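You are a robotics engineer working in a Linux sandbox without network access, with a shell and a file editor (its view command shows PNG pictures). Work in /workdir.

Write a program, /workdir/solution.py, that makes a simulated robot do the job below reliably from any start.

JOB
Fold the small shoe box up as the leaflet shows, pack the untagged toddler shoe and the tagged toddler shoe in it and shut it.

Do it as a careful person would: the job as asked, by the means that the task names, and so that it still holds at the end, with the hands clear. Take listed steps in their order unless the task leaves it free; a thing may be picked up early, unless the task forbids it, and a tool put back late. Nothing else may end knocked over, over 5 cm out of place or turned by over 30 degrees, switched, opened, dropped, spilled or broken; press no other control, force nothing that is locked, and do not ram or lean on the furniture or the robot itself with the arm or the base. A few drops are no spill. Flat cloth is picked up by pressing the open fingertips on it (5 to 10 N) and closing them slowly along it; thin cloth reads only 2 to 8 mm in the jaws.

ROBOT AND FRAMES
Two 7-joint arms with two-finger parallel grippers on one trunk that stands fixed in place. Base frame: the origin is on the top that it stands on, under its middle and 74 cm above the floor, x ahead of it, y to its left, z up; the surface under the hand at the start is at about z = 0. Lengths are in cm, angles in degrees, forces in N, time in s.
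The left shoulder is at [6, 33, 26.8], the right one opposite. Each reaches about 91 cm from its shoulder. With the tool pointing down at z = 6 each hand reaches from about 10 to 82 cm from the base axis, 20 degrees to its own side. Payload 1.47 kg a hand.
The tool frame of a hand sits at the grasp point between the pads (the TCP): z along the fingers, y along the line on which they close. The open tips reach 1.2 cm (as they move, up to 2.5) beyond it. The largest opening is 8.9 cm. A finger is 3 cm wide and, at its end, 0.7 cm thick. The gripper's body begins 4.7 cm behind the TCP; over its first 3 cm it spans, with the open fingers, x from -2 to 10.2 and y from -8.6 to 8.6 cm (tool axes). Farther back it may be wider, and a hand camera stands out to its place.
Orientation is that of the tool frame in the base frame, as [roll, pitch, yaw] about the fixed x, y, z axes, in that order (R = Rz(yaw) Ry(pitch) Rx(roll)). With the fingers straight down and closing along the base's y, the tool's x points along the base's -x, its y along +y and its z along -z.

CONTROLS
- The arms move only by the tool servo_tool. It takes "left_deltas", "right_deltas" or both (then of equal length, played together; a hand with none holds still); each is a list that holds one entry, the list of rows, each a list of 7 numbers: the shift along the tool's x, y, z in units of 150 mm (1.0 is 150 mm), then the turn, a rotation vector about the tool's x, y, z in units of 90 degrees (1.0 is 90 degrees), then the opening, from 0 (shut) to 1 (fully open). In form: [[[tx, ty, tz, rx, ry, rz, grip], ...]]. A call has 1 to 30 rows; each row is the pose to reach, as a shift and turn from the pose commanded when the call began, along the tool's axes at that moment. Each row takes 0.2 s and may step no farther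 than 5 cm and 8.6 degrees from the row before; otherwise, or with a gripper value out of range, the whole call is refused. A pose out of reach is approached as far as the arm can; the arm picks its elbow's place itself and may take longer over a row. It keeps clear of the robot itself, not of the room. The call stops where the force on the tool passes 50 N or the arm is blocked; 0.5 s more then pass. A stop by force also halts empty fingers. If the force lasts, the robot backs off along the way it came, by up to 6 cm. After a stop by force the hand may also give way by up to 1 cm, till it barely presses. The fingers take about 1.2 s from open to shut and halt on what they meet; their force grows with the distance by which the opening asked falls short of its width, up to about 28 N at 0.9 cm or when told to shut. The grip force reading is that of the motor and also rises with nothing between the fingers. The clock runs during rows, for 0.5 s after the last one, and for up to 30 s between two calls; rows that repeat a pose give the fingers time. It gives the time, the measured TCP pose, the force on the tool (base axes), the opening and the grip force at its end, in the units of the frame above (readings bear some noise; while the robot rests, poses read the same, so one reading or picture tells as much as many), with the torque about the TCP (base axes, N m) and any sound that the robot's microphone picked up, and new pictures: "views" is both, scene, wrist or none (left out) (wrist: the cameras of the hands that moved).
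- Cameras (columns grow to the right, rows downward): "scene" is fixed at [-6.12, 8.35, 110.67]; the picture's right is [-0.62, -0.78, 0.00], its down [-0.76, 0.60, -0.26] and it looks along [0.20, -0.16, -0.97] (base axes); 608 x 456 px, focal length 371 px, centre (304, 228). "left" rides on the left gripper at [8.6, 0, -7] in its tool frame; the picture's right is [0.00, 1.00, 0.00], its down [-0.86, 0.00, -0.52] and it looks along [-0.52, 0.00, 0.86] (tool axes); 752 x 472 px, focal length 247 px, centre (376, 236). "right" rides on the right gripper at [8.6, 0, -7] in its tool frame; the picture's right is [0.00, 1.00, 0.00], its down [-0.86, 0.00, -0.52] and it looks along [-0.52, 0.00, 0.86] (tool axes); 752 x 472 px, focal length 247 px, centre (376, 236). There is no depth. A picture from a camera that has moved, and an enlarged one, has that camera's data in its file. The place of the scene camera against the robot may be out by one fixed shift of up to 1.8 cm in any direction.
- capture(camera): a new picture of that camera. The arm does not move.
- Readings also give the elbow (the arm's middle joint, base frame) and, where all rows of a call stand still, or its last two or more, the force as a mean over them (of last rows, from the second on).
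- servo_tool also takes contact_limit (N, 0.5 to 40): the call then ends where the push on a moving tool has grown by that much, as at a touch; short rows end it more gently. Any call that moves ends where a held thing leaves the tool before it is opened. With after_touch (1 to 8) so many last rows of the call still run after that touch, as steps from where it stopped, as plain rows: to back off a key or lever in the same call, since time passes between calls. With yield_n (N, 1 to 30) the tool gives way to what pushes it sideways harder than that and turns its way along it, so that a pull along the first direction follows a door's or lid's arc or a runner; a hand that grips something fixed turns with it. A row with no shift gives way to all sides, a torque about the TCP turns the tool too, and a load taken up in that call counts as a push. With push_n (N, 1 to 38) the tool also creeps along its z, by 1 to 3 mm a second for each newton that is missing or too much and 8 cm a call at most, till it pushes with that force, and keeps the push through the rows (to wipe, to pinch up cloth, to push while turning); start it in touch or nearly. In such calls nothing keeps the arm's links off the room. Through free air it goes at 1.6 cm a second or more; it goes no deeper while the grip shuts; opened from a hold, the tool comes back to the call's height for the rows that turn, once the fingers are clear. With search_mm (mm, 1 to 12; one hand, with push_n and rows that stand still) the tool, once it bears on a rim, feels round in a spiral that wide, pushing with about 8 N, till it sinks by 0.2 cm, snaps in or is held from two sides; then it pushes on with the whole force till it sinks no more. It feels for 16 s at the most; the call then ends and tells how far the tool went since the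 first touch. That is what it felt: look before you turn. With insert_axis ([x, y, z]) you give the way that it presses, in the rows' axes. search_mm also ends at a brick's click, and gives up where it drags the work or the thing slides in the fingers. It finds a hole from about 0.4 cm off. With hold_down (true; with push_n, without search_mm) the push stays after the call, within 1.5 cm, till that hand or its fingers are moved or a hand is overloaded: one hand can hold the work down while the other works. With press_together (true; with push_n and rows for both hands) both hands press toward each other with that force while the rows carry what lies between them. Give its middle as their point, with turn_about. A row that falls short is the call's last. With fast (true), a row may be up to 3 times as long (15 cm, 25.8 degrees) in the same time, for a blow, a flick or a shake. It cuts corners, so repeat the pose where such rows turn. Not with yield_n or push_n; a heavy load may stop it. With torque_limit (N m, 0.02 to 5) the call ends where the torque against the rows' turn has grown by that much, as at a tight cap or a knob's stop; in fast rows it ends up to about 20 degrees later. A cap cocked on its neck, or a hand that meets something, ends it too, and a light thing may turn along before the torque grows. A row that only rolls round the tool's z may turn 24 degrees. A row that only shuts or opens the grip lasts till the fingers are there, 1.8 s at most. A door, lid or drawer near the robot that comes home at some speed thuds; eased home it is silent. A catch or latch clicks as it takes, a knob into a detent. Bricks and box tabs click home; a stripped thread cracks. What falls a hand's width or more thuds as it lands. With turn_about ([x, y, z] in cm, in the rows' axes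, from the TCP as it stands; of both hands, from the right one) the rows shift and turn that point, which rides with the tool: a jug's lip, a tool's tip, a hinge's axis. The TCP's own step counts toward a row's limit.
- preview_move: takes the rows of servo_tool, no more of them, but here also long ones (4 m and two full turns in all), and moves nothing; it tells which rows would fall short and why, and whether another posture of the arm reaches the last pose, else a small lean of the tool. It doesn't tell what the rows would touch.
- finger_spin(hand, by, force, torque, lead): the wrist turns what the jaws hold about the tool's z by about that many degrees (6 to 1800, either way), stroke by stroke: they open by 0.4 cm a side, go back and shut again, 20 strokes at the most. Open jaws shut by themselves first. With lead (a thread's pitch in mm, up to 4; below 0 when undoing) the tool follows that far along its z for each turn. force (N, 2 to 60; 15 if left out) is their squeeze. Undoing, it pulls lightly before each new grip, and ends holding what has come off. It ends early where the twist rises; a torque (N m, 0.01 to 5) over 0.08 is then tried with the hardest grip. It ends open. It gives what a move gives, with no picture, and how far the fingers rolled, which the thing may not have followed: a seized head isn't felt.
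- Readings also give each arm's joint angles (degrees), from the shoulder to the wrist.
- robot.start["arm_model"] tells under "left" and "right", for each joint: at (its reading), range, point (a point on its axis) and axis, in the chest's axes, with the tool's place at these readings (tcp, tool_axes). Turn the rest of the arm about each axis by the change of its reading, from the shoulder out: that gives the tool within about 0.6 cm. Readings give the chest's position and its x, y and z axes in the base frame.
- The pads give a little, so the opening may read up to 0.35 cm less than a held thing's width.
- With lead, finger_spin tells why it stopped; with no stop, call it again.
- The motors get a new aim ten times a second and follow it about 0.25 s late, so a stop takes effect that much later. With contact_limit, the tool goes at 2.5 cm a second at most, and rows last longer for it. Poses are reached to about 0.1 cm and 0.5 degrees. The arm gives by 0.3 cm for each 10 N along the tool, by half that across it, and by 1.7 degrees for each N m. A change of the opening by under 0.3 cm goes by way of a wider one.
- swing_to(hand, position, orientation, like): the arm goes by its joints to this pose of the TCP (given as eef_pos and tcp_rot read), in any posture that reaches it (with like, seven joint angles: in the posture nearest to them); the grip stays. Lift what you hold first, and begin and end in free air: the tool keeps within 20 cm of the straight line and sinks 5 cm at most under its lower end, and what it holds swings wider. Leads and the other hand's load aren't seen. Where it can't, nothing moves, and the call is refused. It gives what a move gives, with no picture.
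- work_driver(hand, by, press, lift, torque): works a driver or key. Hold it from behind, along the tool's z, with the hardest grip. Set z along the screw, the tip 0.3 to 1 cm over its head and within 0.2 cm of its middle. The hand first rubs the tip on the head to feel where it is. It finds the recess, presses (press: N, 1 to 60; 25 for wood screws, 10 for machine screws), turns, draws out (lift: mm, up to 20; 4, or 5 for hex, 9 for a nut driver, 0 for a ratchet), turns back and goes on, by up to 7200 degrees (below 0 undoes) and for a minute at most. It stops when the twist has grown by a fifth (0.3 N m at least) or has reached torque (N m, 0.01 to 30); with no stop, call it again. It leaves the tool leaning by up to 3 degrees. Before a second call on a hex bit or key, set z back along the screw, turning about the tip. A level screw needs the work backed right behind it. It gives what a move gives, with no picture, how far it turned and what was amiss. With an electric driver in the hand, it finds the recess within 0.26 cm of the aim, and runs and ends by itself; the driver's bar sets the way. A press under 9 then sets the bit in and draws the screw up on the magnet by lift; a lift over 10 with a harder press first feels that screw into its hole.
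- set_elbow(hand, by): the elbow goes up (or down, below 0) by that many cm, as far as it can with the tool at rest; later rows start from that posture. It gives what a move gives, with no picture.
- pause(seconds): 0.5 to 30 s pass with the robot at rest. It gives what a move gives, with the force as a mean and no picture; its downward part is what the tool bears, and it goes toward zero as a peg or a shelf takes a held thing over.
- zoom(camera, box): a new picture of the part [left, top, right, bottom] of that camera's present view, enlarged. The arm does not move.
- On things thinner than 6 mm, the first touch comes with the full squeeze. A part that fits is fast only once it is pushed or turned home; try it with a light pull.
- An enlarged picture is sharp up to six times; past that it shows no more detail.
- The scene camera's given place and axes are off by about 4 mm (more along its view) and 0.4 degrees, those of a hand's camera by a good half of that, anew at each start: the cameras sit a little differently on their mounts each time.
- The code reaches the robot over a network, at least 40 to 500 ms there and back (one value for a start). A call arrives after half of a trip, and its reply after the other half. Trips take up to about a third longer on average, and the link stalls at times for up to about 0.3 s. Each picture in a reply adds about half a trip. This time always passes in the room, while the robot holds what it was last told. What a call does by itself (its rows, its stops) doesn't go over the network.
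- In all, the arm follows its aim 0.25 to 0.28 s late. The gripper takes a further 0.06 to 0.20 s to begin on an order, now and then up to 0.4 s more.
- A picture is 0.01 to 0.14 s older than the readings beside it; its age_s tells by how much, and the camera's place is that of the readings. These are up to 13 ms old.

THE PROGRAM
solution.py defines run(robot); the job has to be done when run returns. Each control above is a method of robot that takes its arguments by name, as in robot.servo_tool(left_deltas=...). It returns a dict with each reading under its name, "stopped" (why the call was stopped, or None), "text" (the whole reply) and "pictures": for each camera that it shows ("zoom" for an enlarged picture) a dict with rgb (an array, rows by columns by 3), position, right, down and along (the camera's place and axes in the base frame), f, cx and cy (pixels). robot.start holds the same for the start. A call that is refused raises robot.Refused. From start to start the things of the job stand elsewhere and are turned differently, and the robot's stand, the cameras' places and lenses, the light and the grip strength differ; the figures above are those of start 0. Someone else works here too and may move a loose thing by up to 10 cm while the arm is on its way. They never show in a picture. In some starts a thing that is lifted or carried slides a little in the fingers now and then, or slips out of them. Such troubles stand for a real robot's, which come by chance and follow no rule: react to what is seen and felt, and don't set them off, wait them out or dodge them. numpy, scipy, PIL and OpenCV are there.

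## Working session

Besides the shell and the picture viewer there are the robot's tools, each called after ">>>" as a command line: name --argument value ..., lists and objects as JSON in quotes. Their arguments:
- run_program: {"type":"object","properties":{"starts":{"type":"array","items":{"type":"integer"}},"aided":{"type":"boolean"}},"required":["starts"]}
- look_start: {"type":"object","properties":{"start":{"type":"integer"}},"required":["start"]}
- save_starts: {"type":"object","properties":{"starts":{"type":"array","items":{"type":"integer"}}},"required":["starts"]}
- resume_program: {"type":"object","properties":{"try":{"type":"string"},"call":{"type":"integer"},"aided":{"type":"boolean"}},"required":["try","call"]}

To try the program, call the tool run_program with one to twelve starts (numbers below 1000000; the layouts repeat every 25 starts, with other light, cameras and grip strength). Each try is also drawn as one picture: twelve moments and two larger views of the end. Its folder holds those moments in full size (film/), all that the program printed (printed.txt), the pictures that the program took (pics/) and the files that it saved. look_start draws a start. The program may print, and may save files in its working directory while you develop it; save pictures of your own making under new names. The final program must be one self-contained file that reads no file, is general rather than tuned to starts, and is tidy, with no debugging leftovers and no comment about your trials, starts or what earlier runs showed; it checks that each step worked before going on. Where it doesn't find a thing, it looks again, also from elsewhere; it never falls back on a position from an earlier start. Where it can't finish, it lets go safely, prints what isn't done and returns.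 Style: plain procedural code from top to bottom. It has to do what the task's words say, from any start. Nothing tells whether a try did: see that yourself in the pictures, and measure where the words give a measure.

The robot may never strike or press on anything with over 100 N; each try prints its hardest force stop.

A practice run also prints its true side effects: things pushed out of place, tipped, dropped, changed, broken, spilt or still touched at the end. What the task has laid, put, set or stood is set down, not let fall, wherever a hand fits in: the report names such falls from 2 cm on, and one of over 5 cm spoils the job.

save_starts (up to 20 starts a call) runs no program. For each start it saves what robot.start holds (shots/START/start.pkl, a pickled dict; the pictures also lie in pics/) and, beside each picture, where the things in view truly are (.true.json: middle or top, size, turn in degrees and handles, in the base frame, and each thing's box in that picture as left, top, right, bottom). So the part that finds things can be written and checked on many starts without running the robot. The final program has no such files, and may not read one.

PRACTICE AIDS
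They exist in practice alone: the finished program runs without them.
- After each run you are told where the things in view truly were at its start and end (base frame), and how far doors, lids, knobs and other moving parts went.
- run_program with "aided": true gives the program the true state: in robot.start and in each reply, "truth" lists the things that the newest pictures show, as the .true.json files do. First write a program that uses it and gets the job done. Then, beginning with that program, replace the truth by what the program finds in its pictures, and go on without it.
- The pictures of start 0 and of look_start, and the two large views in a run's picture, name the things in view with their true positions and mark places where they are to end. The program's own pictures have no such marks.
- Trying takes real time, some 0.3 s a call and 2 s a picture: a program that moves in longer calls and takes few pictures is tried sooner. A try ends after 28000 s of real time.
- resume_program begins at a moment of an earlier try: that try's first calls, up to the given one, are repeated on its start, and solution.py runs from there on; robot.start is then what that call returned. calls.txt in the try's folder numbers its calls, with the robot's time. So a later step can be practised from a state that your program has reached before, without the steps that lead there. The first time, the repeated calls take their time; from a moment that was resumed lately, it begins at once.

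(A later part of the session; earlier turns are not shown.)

>>> run_program --starts '[50,51,52,53,55,56,58,60,61,62]' --aided true

```text
start 50: the program ran to its end; ended at 1431 s after 781 calls; force stops 0; side effects: none; picture: runs/062_start50/film.png
truly, at the start (base frame, cm): small shoe box middle [17.5, -9.6, 0.1], turned -92.0 degrees; untagged toddler shoe middle [7.9, 19.0, 2.6], turned 142.0 degrees; small shoe box inside top [17.9, -9.7, 0.2], turned -92.0 degrees; tagged toddler shoe middle [21.3, -38.2, 2.6], turned 142.0 degrees; small shoe box tuck flap middle [43.6, -10.4, 0.1], turned to -0.0 degrees (shut 90.0, open 0.0); small shoe box lid middle [35.2, -10.1, 0.1], turned to -0.0 degrees (shut 90.0, open 0.0); small shoe box left lid wing middle [35.5, -0.5, 0.1], turned to 0.0 degrees (shut 90.0, open 0.0); small shoe box right lid wing middle [35.0, -19.8, 0.1], turned to 0.0 degrees (shut 90.0, open 0.0); small shoe box back wall middle [26.4, -9.9, 0.1], turned to -0.0 degrees (shut 90.0, open 0.0); small shoe box left back ear middle [26.5, 0.5, 0.1], turned to 0.0 degrees (shut 90.0, open 0.0); heel light middle [15.5, -94.0, 0.9], turned -95.0 degrees; small shoe box right back ear middle [25.9, -20.3, 0.1], turned to 0.0 degrees (shut 90.0, open 0.0); cell lid middle [22.5, -94.0, 0.5], turned -90.0 degrees; shank middle [5.5, -99.0, 0.5], turned -98.0 degrees; box leaflet middle [49.1, -41.5, 13.3], turned -98.0 degrees; small shoe box left outer wall middle [17.8, 1.6, 0.1], turned to -0.0 degrees (shut 90.0, open 0.0)
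truly, at the end (base frame, cm): small shoe box middle [31.3, 9.6, 0.1], turned 125.0 degrees; untagged toddler shoe middle [27.4, 38.5, 2.6], turned 128.0 degrees; small shoe box inside top [30.9, 9.4, 0.2], turned 125.0 degrees; tagged toddler shoe middle [30.0, -37.7, 2.6], turned 155.0 degrees; small shoe box tuck flap middle [28.9, 8.0, 18.8], turned to 60.5 degrees (shut 90.0, open 0.0); small shoe box left lid wing middle [32.3, 1.7, 11.9], turned to 93.0 degrees (shut 90.0, open 0.0); small shoe box left inner wall middle [35.4, 3.6, 6.7], turned to 75.6 degrees (shut 90.0, open 0.0); small shoe box left wall top middle [37.2, 1.0, 6.3], turned to 32.6 degrees (shut 90.0, open 0.0); small shoe box right lid wing middle [24.3, 13.4, 11.9], turned to 94.1 degrees (shut 90.0, open 0.0); small shoe box lid middle [26.3, 6.2, 12.0], turned to 12.0 degrees (shut 90.0, open 0.0); small shoe box left front ear middle [38.3, 4.9, 3.1], turned to 89.5 degrees (shut 90.0, open 0.0); small shoe box right wall top middle [26.8, 16.1, 6.6], turned to 78.8 degrees (shut 90.0, open 0.0); small shoe box left outer wall middle [36.5, 1.9, 3.1], turned to 67.6 degrees (shut 90.0, open 0.0); small shoe box front wall middle [35.9, 12.8, 3.3], turned to 90.1 degrees (shut 90.0, open 0.0); small shoe box left back ear middle [32.8, 1.1, 3.4], turned to 89.0 degrees (shut 90.0, open 0.0); small shoe box right front ear middle [29.4, 17.9, 3.1], turned to 89.5 degrees (shut 90.0, open 0.0)
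truly, parts that move: small shoe box tuck flap turns from 90 (shut) to 0 (open) degrees: -0 at the start, -0 to 130.5 on the way, 60.5 at the end; small shoe box lid turns from 90 (shut) to 0 (open) degrees: -0 at the start, -3.3 to 12 on the way, 12 at the end; small shoe box left lid wing turns from 90 (shut) to 0 (open) degrees: 0 at the start, -0.1 to 166.7 on the way, 93 at the end; small shoe box right lid wing turns from 90 (shut) to 0 (open) degrees: 0 at the start, 0 to 168.6 on the way, 94.1 at the end; small shoe box back wall turns from 90 (shut) to 0 (open) degrees: -0 at the start, -0.5 to 91.9 on the way, 83 at the end; small shoe box left back ear turns from 90 (shut) to 0 (open) degrees: 0 at the start, 0 to 163.5 on the way, 89 at the end; small shoe box right back ear turns from 90 (shut) to 0 (open) degrees: 0 at the start, 0 to 158.3 on the way, 89.8 at the end; small shoe box left outer wall turns from 90 (shut) to 0 (open) degrees: -0 at the start, -0.1 to 90.4 on the way, 67.6 at the end
Not done: the job stopped while folding the crease ('outer', -1) (it did not hold).
calls 778 pics 115 drags 9 cpu 133 ['19:it found no way there; nothing']

start 51: the program ran to its end; ended at 1113 s after 588 calls; force stops 1, the hardest at 65 N; side effects: none; picture: runs/062_start51/film.png
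truly, at the start (base frame, cm): small shoe box middle [24.3, 4.8, 0.1], turned 169.0 degrees; untagged toddler shoe middle [24.7, 33.3, 2.6], turned 138.0 degrees; small shoe box inside top [24.3, 4.4, 0.2], turned 169.0 degrees; tagged toddler shoe middle [25.0, -42.8, 2.6], turned -26.0 degrees; box leaflet middle [48.7, -28.1, 13.3], turned -102.0 degrees; small shoe box left lid wing middle [30.5, -14.5, 0.1], turned to 0.0 degrees (shut 90.0, open 0.0); small shoe box left front ear middle [36.2, 11.5, 0.1], turned to -0.0 degrees (shut 90.0, open 0.0); small shoe box left back ear middle [32.9, -5.7, 0.1], turned to 0.0 degrees (shut 90.0, open 0.0); small shoe box front wall middle [26.0, 13.5, 0.1], turned to 0.0 degrees (shut 90.0, open 0.0); small shoe box left outer wall middle [35.4, 2.7, 0.1], turned to -0.0 degrees (shut 90.0, open 0.0); small shoe box left wall top middle [38.8, 2.1, 0.1], turned to 0.0 degrees (shut 90.0, open 0.0); small shoe box left inner wall middle [42.1, 1.5, 0.1], turned to 0.0 degrees (shut 90.0, open 0.0); small shoe box lid middle [21.0, -12.5, 0.1], turned to -0.0 degrees (shut 90.0, open 0.0); small shoe box tuck flap middle [19.5, -20.9, 0.1], turned to -0.0 degrees (shut 90.0, open 0.0); small shoe box right front ear middle [15.8, 15.4, 0.1], turned to -0.0 degrees (shut 90.0, open 0.0); packed blue carton middle [54.7, 41.5, 11.0], turned -92.0 degrees
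truly, at the end (base frame, cm): small shoe box middle [37.0, -14.5, 5.8], turned 71.0 degrees; untagged toddler shoe middle [22.1, 49.5, 2.6], turned 83.0 degrees; tagged toddler shoe middle [27.3, -44.2, 2.6], turned -35.0 degrees; packed blue carton middle [54.7, 41.5, 11.0], turned -92.0 degrees; small shoe box front wall middle [34.6, -13.7, 11.7], turned to 90.6 degrees (shut 90.0, open 0.0); small shoe box right wall top middle [33.5, -5.0, 6.5], turned to 85.1 degrees (shut 90.0, open 0.0); small shoe box right outer wall middle [36.6, -5.8, 6.1], turned to 89.6 degrees (shut 90.0, open 0.0); small shoe box right inner wall middle [36.4, -6.3, 6.1], turned to 94.2 degrees (shut 90.0, open 0.0); small shoe box right lid wing middle [27.4, -3.8, 2.8], turned to 94.0 degrees (shut 90.0, open 0.0); packed blue carton middle [54.5, 42.0, 3.7], turned -87.0 degrees; small shoe box tuck flap middle [18.7, -8.3, 3.2], turned to 62.6 degrees (shut 90.0, open 0.0)
truly, parts that move: small shoe box left lid wing turns from 90 (shut) to 0 (open) degrees: 0 at the start, -0.1 to 165.4 on the way, 102.9 at the end; small shoe box left front ear turns from 90 (shut) to 0 (open) degrees: -0 at the start, -26 to 167.3 on the way, 89.5 at the end; small shoe box left back ear turns from 90 (shut) to 0 (open) degrees: 0 at the start, 0 to 163.7 on the way, 90 at the end; small shoe box front wall turns from 90 (shut) to 0 (open) degrees: 0 at the start, -0.1 to 152.3 on the way, 90.6 at the end; small shoe box left outer wall turns from 90 (shut) to 0 (open) degrees: -0 at the start, -0.1 to 90.4 on the way, 58.7 at the end; small shoe box left wall top turns from 90 (shut) to 0 (open) degrees: 0 at the start, -2.3 to 55.2 on the way, 31.5 at the end; small shoe box left inner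 wall turns from 90 (shut) to 0 (open) degrees: 0 at the start, 0 to 156.3 on the way, 78.1 at the end; small shoe box lid turns from 90 (shut) to 0 (open) degrees: -0 at the start, -6.6 to 4.3 on the way, 2.5 at the end
Not done: the job stopped while folding the crease ('outer', -1) (the box cannot be made out).
calls 588 pics 96 drags 6 cpu 122 ['20:the left hand was held up: sto', '46:the shoe has been moved', '559:the right hand was held up: st']

start 52: the program ran to its end; ended at 1525 s after 801 calls; force stops 1, the hardest at 53 N; side effects: none; picture: runs/062_start52/film.png
truly, at the start (base frame, cm): small shoe box middle [11.8, 17.9, 0.1], turned -84.0 degrees; untagged toddler shoe middle [17.0, 42.8, 2.6], turned -82.0 degrees; small shoe box inside top [12.2, 17.9, 0.2], turned -84.0 degrees; tagged toddler shoe middle [25.3, -12.8, 2.6], turned 45.0 degrees; box leaflet middle [51.0, -10.7, 13.3], turned -89.0 degrees; small shoe box right lid wing middle [30.6, 10.2, 0.1], turned to 0.0 degrees (shut 90.0, open 0.0); small shoe box tuck flap middle [37.8, 20.8, 0.1], turned to -0.0 degrees (shut 90.0, open 0.0); small shoe box lid middle [29.4, 19.8, 0.1], turned to -0.0 degrees (shut 90.0, open 0.0); small shoe box right back ear middle [21.6, 8.5, 0.1], turned to 0.0 degrees (shut 90.0, open 0.0); small shoe box back wall middle [20.7, 18.9, 0.1], turned to -0.0 degrees (shut 90.0, open 0.0); small shoe box left inner wall middle [9.8, 35.9, 0.1], turned to 0.0 degrees (shut 90.0, open 0.0); small shoe box left lid wing middle [28.4, 29.5, 0.1], turned to 0.0 degrees (shut 90.0, open 0.0); small shoe box left wall top middle [10.2, 32.5, 0.1], turned to 0.0 degrees (shut 90.0, open 0.0); small shoe box right inner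 wall middle [13.8, -0.1, 0.1], turned to 0.0 degrees (shut 90.0, open 0.0); small shoe box right outer wall middle [13.0, 6.7, 0.1], turned to -0.0 degrees (shut 90.0, open 0.0); small shoe box left outer wall middle [10.6, 29.1, 0.1], turned to -0.0 degrees (shut 90.0, open 0.0)
truly, at the end (base frame, cm): small shoe box lid middle [27.2, 33.9, 6.3], turned to 93.9 degrees (shut 90.0, open 0.0); small shoe box left wall top middle [19.3, 33.2, 6.5], turned to 85.9 degrees (shut 90.0, open 0.0); small shoe box right wall top middle [35.0, 34.0, 6.5], turned to 84.3 degrees (shut 90.0, open 0.0); small shoe box front wall middle [27.5, 27.9, 3.3], turned to 89.8 degrees (shut 90.0, open 0.0); small shoe box tuck flap middle [27.5, 28.3, 3.2], turned to 85.5 degrees (shut 90.0, open 0.0); small shoe box back wall middle [26.9, 39.4, 3.3], turned to 88.3 degrees (shut 90.0, open 0.0); small shoe box left inner wall middle [19.6, 33.2, 3.4], turned to 93.4 degrees (shut 90.0, open 0.0); small shoe box right inner wall middle [34.8, 34.0, 3.4], turned to 95.0 degrees (shut 90.0, open 0.0); small shoe box left outer wall middle [19.1, 33.2, 3.3], turned to 89.6 degrees (shut 90.0, open 0.0); small shoe box right outer wall middle [35.3, 34.1, 3.3], turned to 89.6 degrees (shut 90.0, open 0.0); packed blue carton middle [54.7, 56.5, 11.0], turned -92.0 degrees; packed blue carton middle [54.5, 57.0, 3.7], turned -87.0 degrees; box leaflet middle [51.0, -10.7, 13.3], turned -89.0 degrees
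truly, parts that move: small shoe box right lid wing turns from 90 (shut) to 0 (open) degrees: 0 at the start, 0 to 167.7 on the way, 97.9 at the end; small shoe box tuck flap turns from 90 (shut) to 0 (open) degrees: -0 at the start, -0 to 109.4 on the way, 85.5 at the end; small shoe box lid turns from 90 (shut) to 0 (open) degrees: -0 at the start, -4.7 to 93.9 on the way, 93.9 at the end; small shoe box right back ear turns from 90 (shut) to 0 (open) degrees: 0 at the start, 0 to 163.5 on the way, 89.5 at the end; small shoe box back wall turns from 90 (shut) to 0 (open) degrees: -0 at the start, -0.3 to 90.5 on the way, 88.3 at the end; small shoe box left inner wall turns from 90 (shut) to 0 (open) degrees: 0 at the start, 0 to 154.4 on the way, 93.4 at the end; small shoe box left lid wing turns from 90 (shut) to 0 (open) degrees: 0 at the start, -0.1 to 167.6 on the way, 95.8 at the end; small shoe box left wall top turns from 90 (shut) to 0 (open) degrees: 0 at the start, -2.5 to 87.3 on the way, 85.9 at the end
calls 801 pics 131 drags 16 cpu 131 ['339:the left hand was held up: sto', '402:the left hand was held up: sto']

start 53: the program ran to its end; ended at 55 s after 31 calls; force stops 0; side effects: none; picture: runs/062_start53/film.png
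truly, at the start (base frame, cm): small shoe box middle [1.4, 16.4, 0.1], turned -82.0 degrees; untagged toddler shoe middle [28.9, 31.4, 2.6], turned 81.0 degrees; small shoe box inside top [1.8, 16.5, 0.2], turned -82.0 degrees; tagged toddler shoe middle [18.9, -9.1, 2.6], turned 171.0 degrees; packed blue carton middle [49.7, 56.5, 11.0], turned -92.0 degrees; box leaflet middle [44.4, -17.2, 13.3], turned -95.0 degrees; packed blue carton middle [49.5, 57.0, 3.7], turned -87.0 degrees; small shoe box tuck flap middle [27.3, 20.1, 0.1], turned to -0.0 degrees (shut 90.0, open 0.0); small shoe box right lid wing middle [20.3, 9.3, 0.1], turned to 0.0 degrees (shut 90.0, open 0.0); small shoe box lid middle [18.9, 18.9, 0.1], turned to -0.0 degrees (shut 90.0, open 0.0); small shoe box left lid wing middle [17.7, 28.5, 0.1], turned to 0.0 degrees (shut 90.0, open 0.0); small shoe box right back ear middle [11.5, 7.4, 0.1], turned to 0.0 degrees (shut 90.0, open 0.0)
truly, at the end (base frame, cm): small shoe box middle [1.4, 16.4, 0.1], turned -82.0 degrees; untagged toddler shoe middle [28.9, 31.4, 2.6], turned 81.0 degrees; small shoe box inside top [1.8, 16.5, 0.2], turned -82.0 degrees; tagged toddler shoe middle [18.9, -9.1, 2.6], turned 171.0 degrees; box leaflet middle [44.4, -17.2, 13.3], turned -95.0 degrees; small shoe box tuck flap middle [27.3, 20.1, 0.1], turned to -0.0 degrees (shut 90.0, open 0.0); small shoe box right lid wing middle [20.3, 9.3, 0.1], turned to 0.0 degrees (shut 90.0, open 0.0)
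truly, parts that move: small shoe box tuck flap turns from 90 (shut) to 0 (open) degrees: -0 at the start, -0 to -0 on the way, -0 at the end; small shoe box right lid wing turns from 90 (shut) to 0 (open) degrees: 0 at the start, 0 to 0 on the way, 0 at the end; small shoe box lid turns from 90 (shut) to 0 (open) degrees: -0 at the start, -0 to -0 on the way, -0 at the end; small shoe box left lid wing turns from 90 (shut) to 0 (open) degrees: 0 at the start, 0 to 0 on the way, 0 at the end; small shoe box right back ear turns from 90 (shut) to 0 (open) degrees: 0 at the start, 0 to 0 on the way, 0 at the end
Not done: the job stopped while looking over the table (the blank or a shoe cannot be found).
calls 31 pics 9 drags 0 cpu 15 []

start 55: the program ran to its end; ended at 1508 s after 793 calls; force stops 0; side effects: none; picture: runs/062_start55/film.png
truly, at the start (base frame, cm): small shoe box middle [2.5, 16.7, 0.1], turned -93.0 degrees; untagged toddler shoe middle [15.8, 46.5, 2.6], turned -124.0 degrees; small shoe box inside top [2.9, 16.7, 0.2], turned -93.0 degrees; tagged toddler shoe middle [21.3, -10.4, 2.6], turned -58.0 degrees; box leaflet middle [46.5, -10.1, 13.3], turned -89.0 degrees; small shoe box left inner wall middle [3.5, 34.8, 0.1], turned to 0.0 degrees (shut 90.0, open 0.0); small shoe box tuck flap middle [28.6, 15.2, 0.1], turned to -0.0 degrees (shut 90.0, open 0.0); small shoe box left outer wall middle [3.1, 28.0, 0.1], turned to -0.0 degrees (shut 90.0, open 0.0); small shoe box right lid wing middle [19.7, 6.0, 0.1], turned to 0.0 degrees (shut 90.0, open 0.0); small shoe box left back ear middle [11.8, 26.6, 0.1], turned to 0.0 degrees (shut 90.0, open 0.0); small shoe box left front ear middle [-5.7,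 27.5, 0.1], turned to -0.0 degrees (shut 90.0, open 0.0); small shoe box lid middle [20.2, 15.7, 0.1], turned to -0.0 degrees (shut 90.0, open 0.0)
truly, at the end (base frame, cm): small shoe box lid middle [29.3, 22.4, 6.3], turned to 93.1 degrees (shut 90.0, open 0.0); small shoe box left wall top middle [34.3, 16.3, 6.5], turned to 86.7 degrees (shut 90.0, open 0.0); small shoe box front wall middle [34.0, 26.0, 3.3], turned to 89.5 degrees (shut 90.0, open 0.0); small shoe box right wall top middle [24.7, 28.8, 6.5], turned to 88.4 degrees (shut 90.0, open 0.0); small shoe box tuck flap middle [33.8, 25.9, 3.2], turned to 86.4 degrees (shut 90.0, open 0.0); small shoe box back wall middle [24.9, 19.0, 3.3], turned to 89.1 degrees (shut 90.0, open 0.0); small shoe box left inner wall middle [34.1, 16.5, 3.4], turned to 92.6 degrees (shut 90.0, open 0.0); small shoe box right inner wall middle [24.9, 28.5, 3.4], turned to 90.9 degrees (shut 90.0, open 0.0); small shoe box left outer wall middle [34.4, 16.1, 3.3], turned to 89.6 degrees (shut 90.0, open 0.0); small shoe box right outer wall middle [24.5, 28.9, 3.3], turned to 89.6 degrees (shut 90.0, open 0.0); packed blue carton middle [49.7, 56.5, 11.0], turned -92.0 degrees; packed blue carton middle [49.5, 57.0, 3.7], turned -87.0 degrees; box leaflet middle [46.5, -10.1, 13.3], turned -89.0 degrees
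truly, parts that move: small shoe box left inner wall turns from 90 (shut) to 0 (open) degrees: 0 at the start, 0 to 156.4 on the way, 92.6 at the end; small shoe box tuck flap turns from 90 (shut) to 0 (open) degrees: -0 at the start, -0 to 132.3 on the way, 86.4 at the end; small shoe box left outer wall turns from 90 (shut) to 0 (open) degrees: -0 at the start, -0.1 to 90.4 on the way, 89.6 at the end; small shoe box right lid wing turns from 90 (shut) to 0 (open) degrees: 0 at the start, 0 to 166.9 on the way, 94.3 at the end; small shoe box left back ear turns from 90 (shut) to 0 (open) degrees: 0 at the start, 0 to 162.4 on the way, 89.5 at the end; small shoe box left front ear turns from 90 (shut) to 0 (open) degrees: -0 at the start, -26 to 170.6 on the way, 89.5 at the end; small shoe box lid turns from 90 (shut) to 0 (open) degrees: -0 at the start, -6.9 to 93.3 on the way, 93.1 at the end; small shoe box left lid wing turns from 90 (shut) to 0 (open) degrees: 0 at the start, -0.1 to 166.8 on the way, 95.7 at the end
calls 793 pics 128 drags 18 cpu 121 []

start 56: the program ran to its end; ended at 1367 s after 721 calls; force stops 0; side effects: none; picture: runs/062_start56/film.png
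truly, at the start (base frame, cm): small shoe box middle [4.7, 18.1, 0.1], turned -88.0 degrees; untagged toddler shoe middle [9.7, 52.7, 2.6], turned 152.0 degrees; box leaflet middle [43.6, -16.5, 13.3], turned -94.0 degrees; small shoe box right lid wing middle [22.8, 9.1, 0.1], turned to 0.0 degrees (shut 90.0, open 0.0); small shoe box tuck flap middle [30.8, 19.0, 0.1], turned to -0.0 degrees (shut 90.0, open 0.0); small shoe box lid middle [22.3, 18.7, 0.1], turned to -0.0 degrees (shut 90.0, open 0.0); small shoe box right back ear middle [13.8, 8.0, 0.1], turned to 0.0 degrees (shut 90.0, open 0.0); small shoe box left inner wall middle [4.0, 36.2, 0.1], turned to 0.0 degrees (shut 90.0, open 0.0); small shoe box back wall middle [13.6, 18.4, 0.1], turned to -0.0 degrees (shut 90.0, open 0.0); small shoe box left lid wing middle [22.1, 28.4, 0.1], turned to 0.0 degrees (shut 90.0, open 0.0); small shoe box right inner wall middle [5.3, 0.0, 0.1], turned to 0.0 degrees (shut 90.0, open 0.0); small shoe box left outer wall middle [4.2, 29.4, 0.1], turned to -0.0 degrees (shut 90.0, open 0.0); small shoe box right outer wall middle [5.1, 6.8, 0.1], turned to -0.0 degrees (shut 90.0, open 0.0)
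truly, at the end (base frame, cm): small shoe box middle [30.1, 36.3, 0.1], turned 145.0 degrees; untagged toddler shoe middle [10.2, 59.7, 2.6], turned 150.0 degrees; small shoe box inside top [29.8, 36.0, 0.2], turned 145.0 degrees; small shoe box right inner wall middle [22.4, 41.6, 6.7], turned to 65.7 degrees (shut 90.0, open 0.0); small shoe box left lid wing middle [28.5, 21.8, 10.2], turned to 95.8 degrees (shut 90.0, open 0.0); small shoe box front wall middle [33.5, 41.2, 3.3], turned to 85.4 degrees (shut 90.0, open 0.0); small shoe box right front ear middle [25.6, 43.6, 3.3], turned to 89.3 degrees (shut 90.0, open 0.0); small shoe box left back ear middle [32.7, 27.0, 4.0], turned to 97.9 degrees (shut 90.0, open 0.0); small shoe box left inner wall middle [42.8, 27.4, 3.2], turned to 80.2 degrees (shut 90.0, open 0.0); small shoe box right wall top middle [20.0, 43.3, 5.2], turned to 42.0 degrees (shut 90.0, open 0.0); small shoe box left front ear middle [38.4, 34.7, 3.3], turned to 91.2 degrees (shut 90.0, open 0.0); small shoe box right outer wall middle [21.7, 42.1, 2.5], turned to 49.0 degrees (shut 90.0, open 0.0); small shoe box left outer wall middle [39.3, 29.8, 0.1], turned to 0.2 degrees (shut 90.0, open 0.0); small shoe box left wall top middle [42.1, 27.9, 0.1], turned to -0.9 degrees (shut 90.0, open 0.0); small shoe box right back ear middle [20.1, 35.7, 4.0], turned to 89.2 degrees (shut 90.0, open 0.0); small shoe box lid middle [21.9, 24.5, 8.4], turned to 0.1 degrees (shut 90.0, open 0.0)
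truly, parts that move: small shoe box right lid wing turns from 90 (shut) to 0 (open) degrees: 0 at the start, 0 to 172 on the way, 98.8 at the end; small shoe box tuck flap turns from 90 (shut) to 0 (open) degrees: -0 at the start, -0.1 to 129.5 on the way, 60.9 at the end; small shoe box lid turns from 90 (shut) to 0 (open) degrees: -0 at the start, -5.7 to 1.5 on the way, 0.1 at the end; small shoe box right back ear turns from 90 (shut) to 0 (open) degrees: 0 at the start, 0 to 164.5 on the way, 89.2 at the end; small shoe box left inner wall turns from 90 (shut) to 0 (open) degrees: 0 at the start, 0 to 156.3 on the way, 80.2 at the end; small shoe box back wall turns from 90 (shut) to 0 (open) degrees: -0 at the start, -0.1 to 91.8 on the way, 43.7 at the end; small shoe box left lid wing turns from 90 (shut) to 0 (open) degrees: 0 at the start, -0.1 to 166.8 on the way, 95.8 at the end; small shoe box right inner wall turns from 90 (shut) to 0 (open) degrees: 0 at the start, 0 to 156.3 on the way, 65.7 at the end
Not done: the job stopped while folding the crease ('outer', 1) (the finger slid off the back ear).
calls 721 pics 118 drags 13 cpu 111 ['604:the finger slid off the back e', '636:the finger slid off the back e', '676:the finger slid off the back e', '697:the finger slid off the back e', '718:the finger slid off the back e']

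start 58: the program ran to its end; ended at 1550 s after 731 calls; force stops 0; side effects: none; picture: runs/062_start58/film.png
truly, at the start (base frame, cm): small shoe box middle [11.3, -14.2, 0.1], turned -88.0 degrees; untagged toddler shoe middle [18.3, 14.1, 2.6], turned -162.0 degrees; small shoe box inside top [11.7, -14.2, 0.2], turned -88.0 degrees; tagged toddler shoe middle [21.2, -37.6, 2.6], turned -67.0 degrees; small shoe box tuck flap middle [37.4, -13.1, 0.1], turned to -0.0 degrees (shut 90.0, open 0.0); small shoe box left lid wing middle [28.7, -3.8, 0.1], turned to 0.0 degrees (shut 90.0, open 0.0); small shoe box lid middle [29.0, -13.5, 0.1], turned to -0.0 degrees (shut 90.0, open 0.0); packed blue carton middle [54.7, 31.5, 11.0], turned -92.0 degrees; small shoe box left back ear middle [19.6, -3.5, 0.1], turned to 0.0 degrees (shut 90.0, open 0.0); heel light middle [15.5, -94.0, 0.9], turned -95.0 degrees; small shoe box right lid wing middle [29.5, -23.1, 0.1], turned to 0.0 degrees (shut 90.0, open 0.0); small shoe box back wall middle [20.2, -13.9, 0.1], turned to -0.0 degrees (shut 90.0, open 0.0); packed blue carton middle [54.5, 32.0, 3.7], turned -87.0 degrees; cell lid middle [22.5, -94.0, 0.5], turned -90.0 degrees; shank middle [5.5, -99.0, 0.5], turned -98.0 degrees; coin cell middle [29.0, -94.0, 1.8], turned -90.0 degrees
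truly, at the end (base frame, cm): small shoe box lid middle [35.5, 5.8, 6.3], turned to 92.7 degrees (shut 90.0, open 0.0); small shoe box front wall middle [40.6, 8.6, 3.3], turned to 89.7 degrees (shut 90.0, open 0.0); small shoe box tuck flap middle [40.4, 8.5, 3.2], turned to 86.7 degrees (shut 90.0, open 0.0); small shoe box left wall top middle [39.3, -1.0, 6.5], turned to 86.6 degrees (shut 90.0, open 0.0); small shoe box right wall top middle [31.9, 12.8, 6.5], turned to 89.0 degrees (shut 90.0, open 0.0); small shoe box back wall middle [30.6, 3.2, 3.3], turned to 89.4 degrees (shut 90.0, open 0.0); small shoe box left inner wall middle [39.2, -0.8, 3.4], turned to 92.7 degrees (shut 90.0, open 0.0); small shoe box right inner wall middle [32.0, 12.6, 3.4], turned to 90.7 degrees (shut 90.0, open 0.0); small shoe box left outer wall middle [39.5, -1.2, 3.3], turned to 89.6 degrees (shut 90.0, open 0.0); small shoe box right outer wall middle [31.8, 13.0, 3.3], turned to 89.6 degrees (shut 90.0, open 0.0); packed blue carton middle [54.7, 31.5, 11.0], turned -92.0 degrees; packed blue carton middle [54.5, 32.0, 3.7], turned -87.0 degrees
truly, parts that move: small shoe box tuck flap turns from 90 (shut) to 0 (open) degrees: -0 at the start, -0 to 131.8 on the way, 86.7 at the end; small shoe box left lid wing turns from 90 (shut) to 0 (open) degrees: 0 at the start, -0.1 to 165.2 on the way, 92.7 at the end; small shoe box lid turns from 90 (shut) to 0 (open) degrees: -0 at the start, -4.3 to 93.5 on the way, 92.7 at the end; small shoe box left back ear turns from 90 (shut) to 0 (open) degrees: 0 at the start, 0 to 162.8 on the way, 89.5 at the end; small shoe box right lid wing turns from 90 (shut) to 0 (open) degrees: 0 at the start, 0 to 172 on the way,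 93.4 at the end; small shoe box back wall turns from 90 (shut) to 0 (open) degrees: -0 at the start, -0.6 to 91.9 on the way, 89.4 at the end; small shoe box right back ear turns from 90 (shut) to 0 (open) degrees: 0 at the start, 0 to 162.3 on the way, 89.5 at the end; small shoe box left outer wall turns from 90 (shut) to 0 (open) degrees: -0 at the start, -0.1 to 90.4 on the way, 89.6 at the end
calls 726 pics 111 drags 9 cpu 133 ['21:the shoe has been moved', '137:it found no way there; nothing']

start 60: the program ran to its end; ended at 1827 s after 822 calls; force stops 0; side effects: none; picture: runs/062_start60/film.png
truly, at the start (base frame, cm): small shoe box middle [17.3, 7.4, 0.1], turned -100.0 degrees; untagged toddler shoe middle [35.4, 30.7, 2.6], turned 63.0 degrees; small shoe box inside top [17.7, 7.3, 0.2], turned -100.0 degrees; tagged toddler shoe middle [19.4, -31.1, 2.6], turned 52.0 degrees; small shoe box tuck flap middle [43.0, 2.8, 0.1], turned to -0.0 degrees (shut 90.0, open 0.0); small shoe box right lid wing middle [33.1, -5.3, 0.1], turned to 0.0 degrees (shut 90.0, open 0.0); box leaflet middle [48.7, -33.7, 13.3], turned -96.0 degrees; packed blue carton middle [54.7, 41.5, 11.0], turned -92.0 degrees; small shoe box lid middle [34.7, 4.3, 0.1], turned to -0.0 degrees (shut 90.0, open 0.0); small shoe box right back ear middle [24.1, -4.4, 0.1], turned to 0.0 degrees (shut 90.0, open 0.0); small shoe box left lid wing middle [36.5, 13.8, 0.1], turned to 0.0 degrees (shut 90.0, open 0.0); small shoe box left back ear middle [27.7, 16.0, 0.1], turned to 0.0 degrees (shut 90.0, open 0.0); small shoe box left inner wall middle [20.5, 25.2, 0.1], turned to 0.0 degrees (shut 90.0, open 0.0); packed blue carton middle [54.5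, 42.0, 3.7], turned -87.0 degrees; small shoe box back wall middle [26.1, 5.8, 0.1], turned to -0.0 degrees (shut 90.0, open 0.0); small shoe box left wall top middle [19.9, 21.9, 0.1], turned to 0.0 degrees (shut 90.0, open 0.0)
truly, at the end (base frame, cm): small shoe box middle [32.3, 4.7, 0.1], turned -118.0 degrees; small shoe box inside top [32.7, 4.5, 0.2], turned -118.0 degrees; tagged toddler shoe middle [26.6, -31.0, 2.6], turned 72.0 degrees; small shoe box left lid wing middle [39.7, 8.7, 12.4], turned to 96.3 degrees (shut 90.0, open 0.0); small shoe box left front ear middle [33.2, 13.0, 3.1], turned to 92.1 degrees (shut 90.0, open 0.0); small shoe box right wall top middle [28.7, -2.2, 6.5], turned to 89.3 degrees (shut 90.0, open 0.0); small shoe box left back ear middle [39.0, 9.9, 3.4], turned to 93.5 degrees (shut 90.0, open 0.0); small shoe box right front ear middle [25.9, -0.8, 3.1], turned to 89.5 degrees (shut 90.0, open 0.0); small shoe box left inner wall middle [39.3, 17.8, 3.4], turned to 90.2 degrees (shut 90.0, open 0.0); small shoe box front wall middle [27.4, 7.3, 3.3], turned to 91.2 degrees (shut 90.0, open 0.0); small shoe box left outer wall middle [37.6, 14.7, 0.2], turned to 1.4 degrees (shut 90.0, open 0.0); small shoe box right lid wing middle [33.2, -3.6, 12.4], turned to 97.9 degrees (shut 90.0, open 0.0); small shoe box right inner wall middle [28.8, -2.0, 3.4], turned to 90.0 degrees (shut 90.0, open 0.0); small shoe box right outer wall middle [28.5, -2.4, 3.3], turned to 89.6 degrees (shut 90.0, open 0.0); small shoe box lid middle [38.6, 1.4, 12.0], turned to -1.1 degrees (shut 90.0, open 0.0); small shoe box left wall top middle [39.2, 17.7, 0.3], turned to 1.2 degrees (shut 90.0, open 0.0)
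truly, parts that move: small shoe box tuck flap turns from 90 (shut) to 0 (open) degrees: -0 at the start, -0 to 130.4 on the way, 61.5 at the end; small shoe box right lid wing turns from 90 (shut) to 0 (open) degrees: 0 at the start, 0 to 168.4 on the way, 97.9 at the end; small shoe box lid turns from 90 (shut) to 0 (open) degrees: -0 at the start, -5.1 to 1.6 on the way, -1.1 at the end; small shoe box right back ear turns from 90 (shut) to 0 (open) degrees: 0 at the start, 0 to 161.9 on the way, 89.5 at the end; small shoe box left lid wing turns from 90 (shut) to 0 (open) degrees: 0 at the start, -0.1 to 166.2 on the way, 96.3 at the end; small shoe box left back ear turns from 90 (shut) to 0 (open) degrees: 0 at the start, 0 to 164.2 on the way, 93.5 at the end; small shoe box left inner wall turns from 90 (shut) to 0 (open) degrees: 0 at the start, 0 to 156.3 on the way, 90.2 at the end; small shoe box back wall turns from 90 (shut) to 0 (open) degrees: -0 at the start, -0.1 to 91.3 on the way, 84 at the end
Not done: the job stopped while folding the crease ('outer', -1) (the left hand was held up: out of reach).
calls 819 pics 118 drags 10 cpu 142 ['566:the left hand was held up: out', '578:it found no way there; nothing', '688:the box has been moved', '735:the left hand was held up: sto', '816:the left hand was held up: out']

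start 61: the program ran to its end; ended at 1637 s after 841 calls; force stops 0; side effects: none; picture: runs/062_start61/film.png
truly, at the start (base frame, cm): small shoe box middle [12.5, 13.7, 0.1], turned -78.0 degrees; untagged toddler shoe middle [17.1, 48.4, 2.6], turned 135.0 degrees; small shoe box inside top [12.9, 13.8, 0.2], turned -78.0 degrees; tagged toddler shoe middle [20.4, -16.4, 2.6], turned -92.0 degrees; box leaflet middle [46.9, -15.8, 13.3], turned -85.0 degrees; small shoe box right lid wing middle [31.9, 7.9, 0.1], turned to 0.0 degrees (shut 90.0, open 0.0); small shoe box tuck flap middle [38.1, 19.1, 0.1], turned to -0.0 degrees (shut 90.0, open 0.0); small shoe box right back ear middle [23.2, 5.3, 0.1], turned to 0.0 degrees (shut 90.0, open 0.0); small shoe box lid middle [29.8, 17.3, 0.1], turned to -0.0 degrees (shut 90.0, open 0.0); small shoe box back wall middle [21.2, 15.5, 0.1], turned to -0.0 degrees (shut 90.0, open 0.0); small shoe box right inner wall middle [16.2, -4.0, 0.1], turned to 0.0 degrees (shut 90.0, open 0.0); small shoe box right outer wall middle [14.8, 2.6, 0.1], turned to -0.0 degrees (shut 90.0, open 0.0); small shoe box left lid wing middle [28.0, 26.8, 0.1], turned to 0.0 degrees (shut 90.0, open 0.0); small shoe box left back ear middle [19.0, 25.6, 0.1], turned to 0.0 degrees (shut 90.0, open 0.0)
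truly, at the end (base frame, cm): small shoe box lid middle [33.1, 36.6, 6.4], turned to 92.8 degrees (shut 90.0, open 0.0); small shoe box front wall middle [36.2, 31.3, 3.3], turned to 88.1 degrees (shut 90.0, open 0.0); small shoe box tuck flap middle [36.0, 31.7, 3.5], turned to 86.4 degrees (shut 90.0, open 0.0); small shoe box right wall top middle [40.1, 40.2, 6.5], turned to 83.4 degrees (shut 90.0, open 0.0); small shoe box left wall top middle [26.5, 32.4, 6.5], turned to 86.3 degrees (shut 90.0, open 0.0); small shoe box back wall middle [30.4, 41.4, 3.3], turned to 87.9 degrees (shut 90.0, open 0.0); small shoe box right inner wall middle [39.9, 40.1, 3.4], turned to 96.5 degrees (shut 90.0, open 0.0); small shoe box left inner wall middle [26.7, 32.6, 3.4], turned to 93.0 degrees (shut 90.0, open 0.0); small shoe box right outer wall middle [40.3, 40.3, 3.3], turned to 89.6 degrees (shut 90.0, open 0.0); small shoe box left outer wall middle [26.3, 32.3, 3.3], turned to 89.6 degrees (shut 90.0, open 0.0); packed blue carton middle [56.5, 64.5, 11.0], turned -100.0 degrees; packed blue carton middle [56.4, 65.1, 3.7], turned -95.0 degrees; box leaflet middle [46.9, -15.8, 13.3], turned -85.0 degrees
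truly, parts that move: small shoe box right lid wing turns from 90 (shut) to 0 (open) degrees: 0 at the start, 0 to 165.5 on the way, 93 at the end; small shoe box tuck flap turns from 90 (shut) to 0 (open) degrees: -0 at the start, -0 to 132.2 on the way, 86.4 at the end; small shoe box right back ear turns from 90 (shut) to 0 (open) degrees: 0 at the start, 0 to 163.9 on the way, 89.5 at the end; small shoe box lid turns from 90 (shut) to 0 (open) degrees: -0 at the start, -2.9 to 94.2 on the way, 92.8 at the end; small shoe box back wall turns from 90 (shut) to 0 (open) degrees: -0 at the start, -0.2 to 91.8 on the way, 87.9 at the end; small shoe box right inner wall turns from 90 (shut) to 0 (open) degrees: 0 at the start, -0.1 to 154.4 on the way, 96.5 at the end; small shoe box right outer wall turns from 90 (shut) to 0 (open) degrees: -0 at the start, -0.1 to 90.4 on the way, 89.6 at the end; small shoe box left lid wing turns from 90 (shut) to 0 (open) degrees: 0 at the start, -0.1 to 165.8 on the way, 95.2 at the end
calls 841 pics 133 drags 13 cpu 138 []

start 62: the program ran to its end; ended at 1328 s after 650 calls; force stops 0; side effects: none; picture: runs/062_start62/film.png
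truly, at the start (base frame, cm): small shoe box middle [17.4, -12.6, 0.1], turned -71.0 degrees; untagged toddler shoe middle [17.5, 17.1, 2.6], turned -76.0 degrees; small shoe box inside top [17.8, -12.5, 0.2], turned -71.0 degrees; tagged toddler shoe middle [21.6, -37.0, 2.6], turned 128.0 degrees; small shoe box tuck flap middle [42.1, -4.2, 0.1], turned to -0.0 degrees (shut 90.0, open 0.0); small shoe box lid middle [34.1, -6.9, 0.1], turned to -0.0 degrees (shut 90.0, open 0.0); small shoe box right lid wing middle [37.4, -16.0, 0.1], turned to 0.0 degrees (shut 90.0, open 0.0); small shoe box left lid wing middle [31.1, 2.3, 0.1], turned to 0.0 degrees (shut 90.0, open 0.0); small shoe box back wall middle [25.8, -9.8, 0.1], turned to -0.0 degrees (shut 90.0, open 0.0); small shoe box right back ear middle [29.0, -19.6, 0.1], turned to 0.0 degrees (shut 90.0, open 0.0); packed blue carton middle [54.7, 31.5, 11.0], turned -92.0 degrees; small shoe box left back ear middle [22.3, 0.0, 0.1], turned to 0.0 degrees (shut 90.0, open 0.0); heel light middle [15.5, -94.0, 0.9], turned -95.0 degrees; cell lid middle [22.5, -94.0, 0.5], turned -90.0 degrees; shank middle [5.5, -99.0, 0.5], turned -98.0 degrees; packed blue carton middle [54.5, 32.0, 3.7], turned -87.0 degrees
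truly, at the end (base frame, cm): small shoe box lid middle [33.2, 5.6, 6.3], turned to 92.6 degrees (shut 90.0, open 0.0); small shoe box front wall middle [38.7, 7.7, 3.3], turned to 89.7 degrees (shut 90.0, open 0.0); small shoe box tuck flap middle [38.5, 7.6, 3.2], turned to 86.9 degrees (shut 90.0, open 0.0); small shoe box right wall top middle [30.5, 12.9, 6.5], turned to 87.6 degrees (shut 90.0, open 0.0); small shoe box left wall top middle [36.3, -1.7, 6.5], turned to 86.7 degrees (shut 90.0, open 0.0); small shoe box back wall middle [28.1, 3.5, 3.3], turned to 89.5 degrees (shut 90.0, open 0.0); small shoe box right inner wall middle [30.6, 12.7, 3.4], turned to 91.7 degrees (shut 90.0, open 0.0); small shoe box left inner wall middle [36.2, -1.4, 3.4], turned to 92.6 degrees (shut 90.0, open 0.0); small shoe box right outer wall middle [30.4, 13.2, 3.3], turned to 89.6 degrees (shut 90.0, open 0.0); small shoe box left outer wall middle [36.4, -1.9, 3.3], turned to 89.6 degrees (shut 90.0, open 0.0); packed blue carton middle [54.7, 31.5, 11.0], turned -92.0 degrees; packed blue carton middle [54.5, 32.0, 3.7], turned -87.0 degrees
truly, parts that move: small shoe box tuck flap turns from 90 (shut) to 0 (open) degrees: -0 at the start, -0 to 130.6 on the way, 86.9 at the end; small shoe box lid turns from 90 (shut) to 0 (open) degrees: -0 at the start, -7.1 to 93.6 on the way, 92.6 at the end; small shoe box right lid wing turns from 90 (shut) to 0 (open) degrees: 0 at the start, 0 to 167.6 on the way, 93.6 at the end; small shoe box left lid wing turns from 90 (shut) to 0 (open) degrees: 0 at the start, -0.1 to 166.9 on the way, 94.7 at the end; small shoe box back wall turns from 90 (shut) to 0 (open) degrees: -0 at the start, -0.2 to 91.9 on the way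, 89.5 at the end; small shoe box right back ear turns from 90 (shut) to 0 (open) degrees: 0 at the start, 0 to 159.9 on the way, 89.5 at the end; small shoe box left back ear turns from 90 (shut) to 0 (open) degrees: 0 at the start, 0 to 165 on the way, 89.5 at the end; small shoe box right inner wall turns from 90 (shut) to 0 (open) degrees: 0 at the start, 0 to 151.7 on the way, 91.7 at the end
calls 650 pics 97 drags 7 cpu 126 []
```

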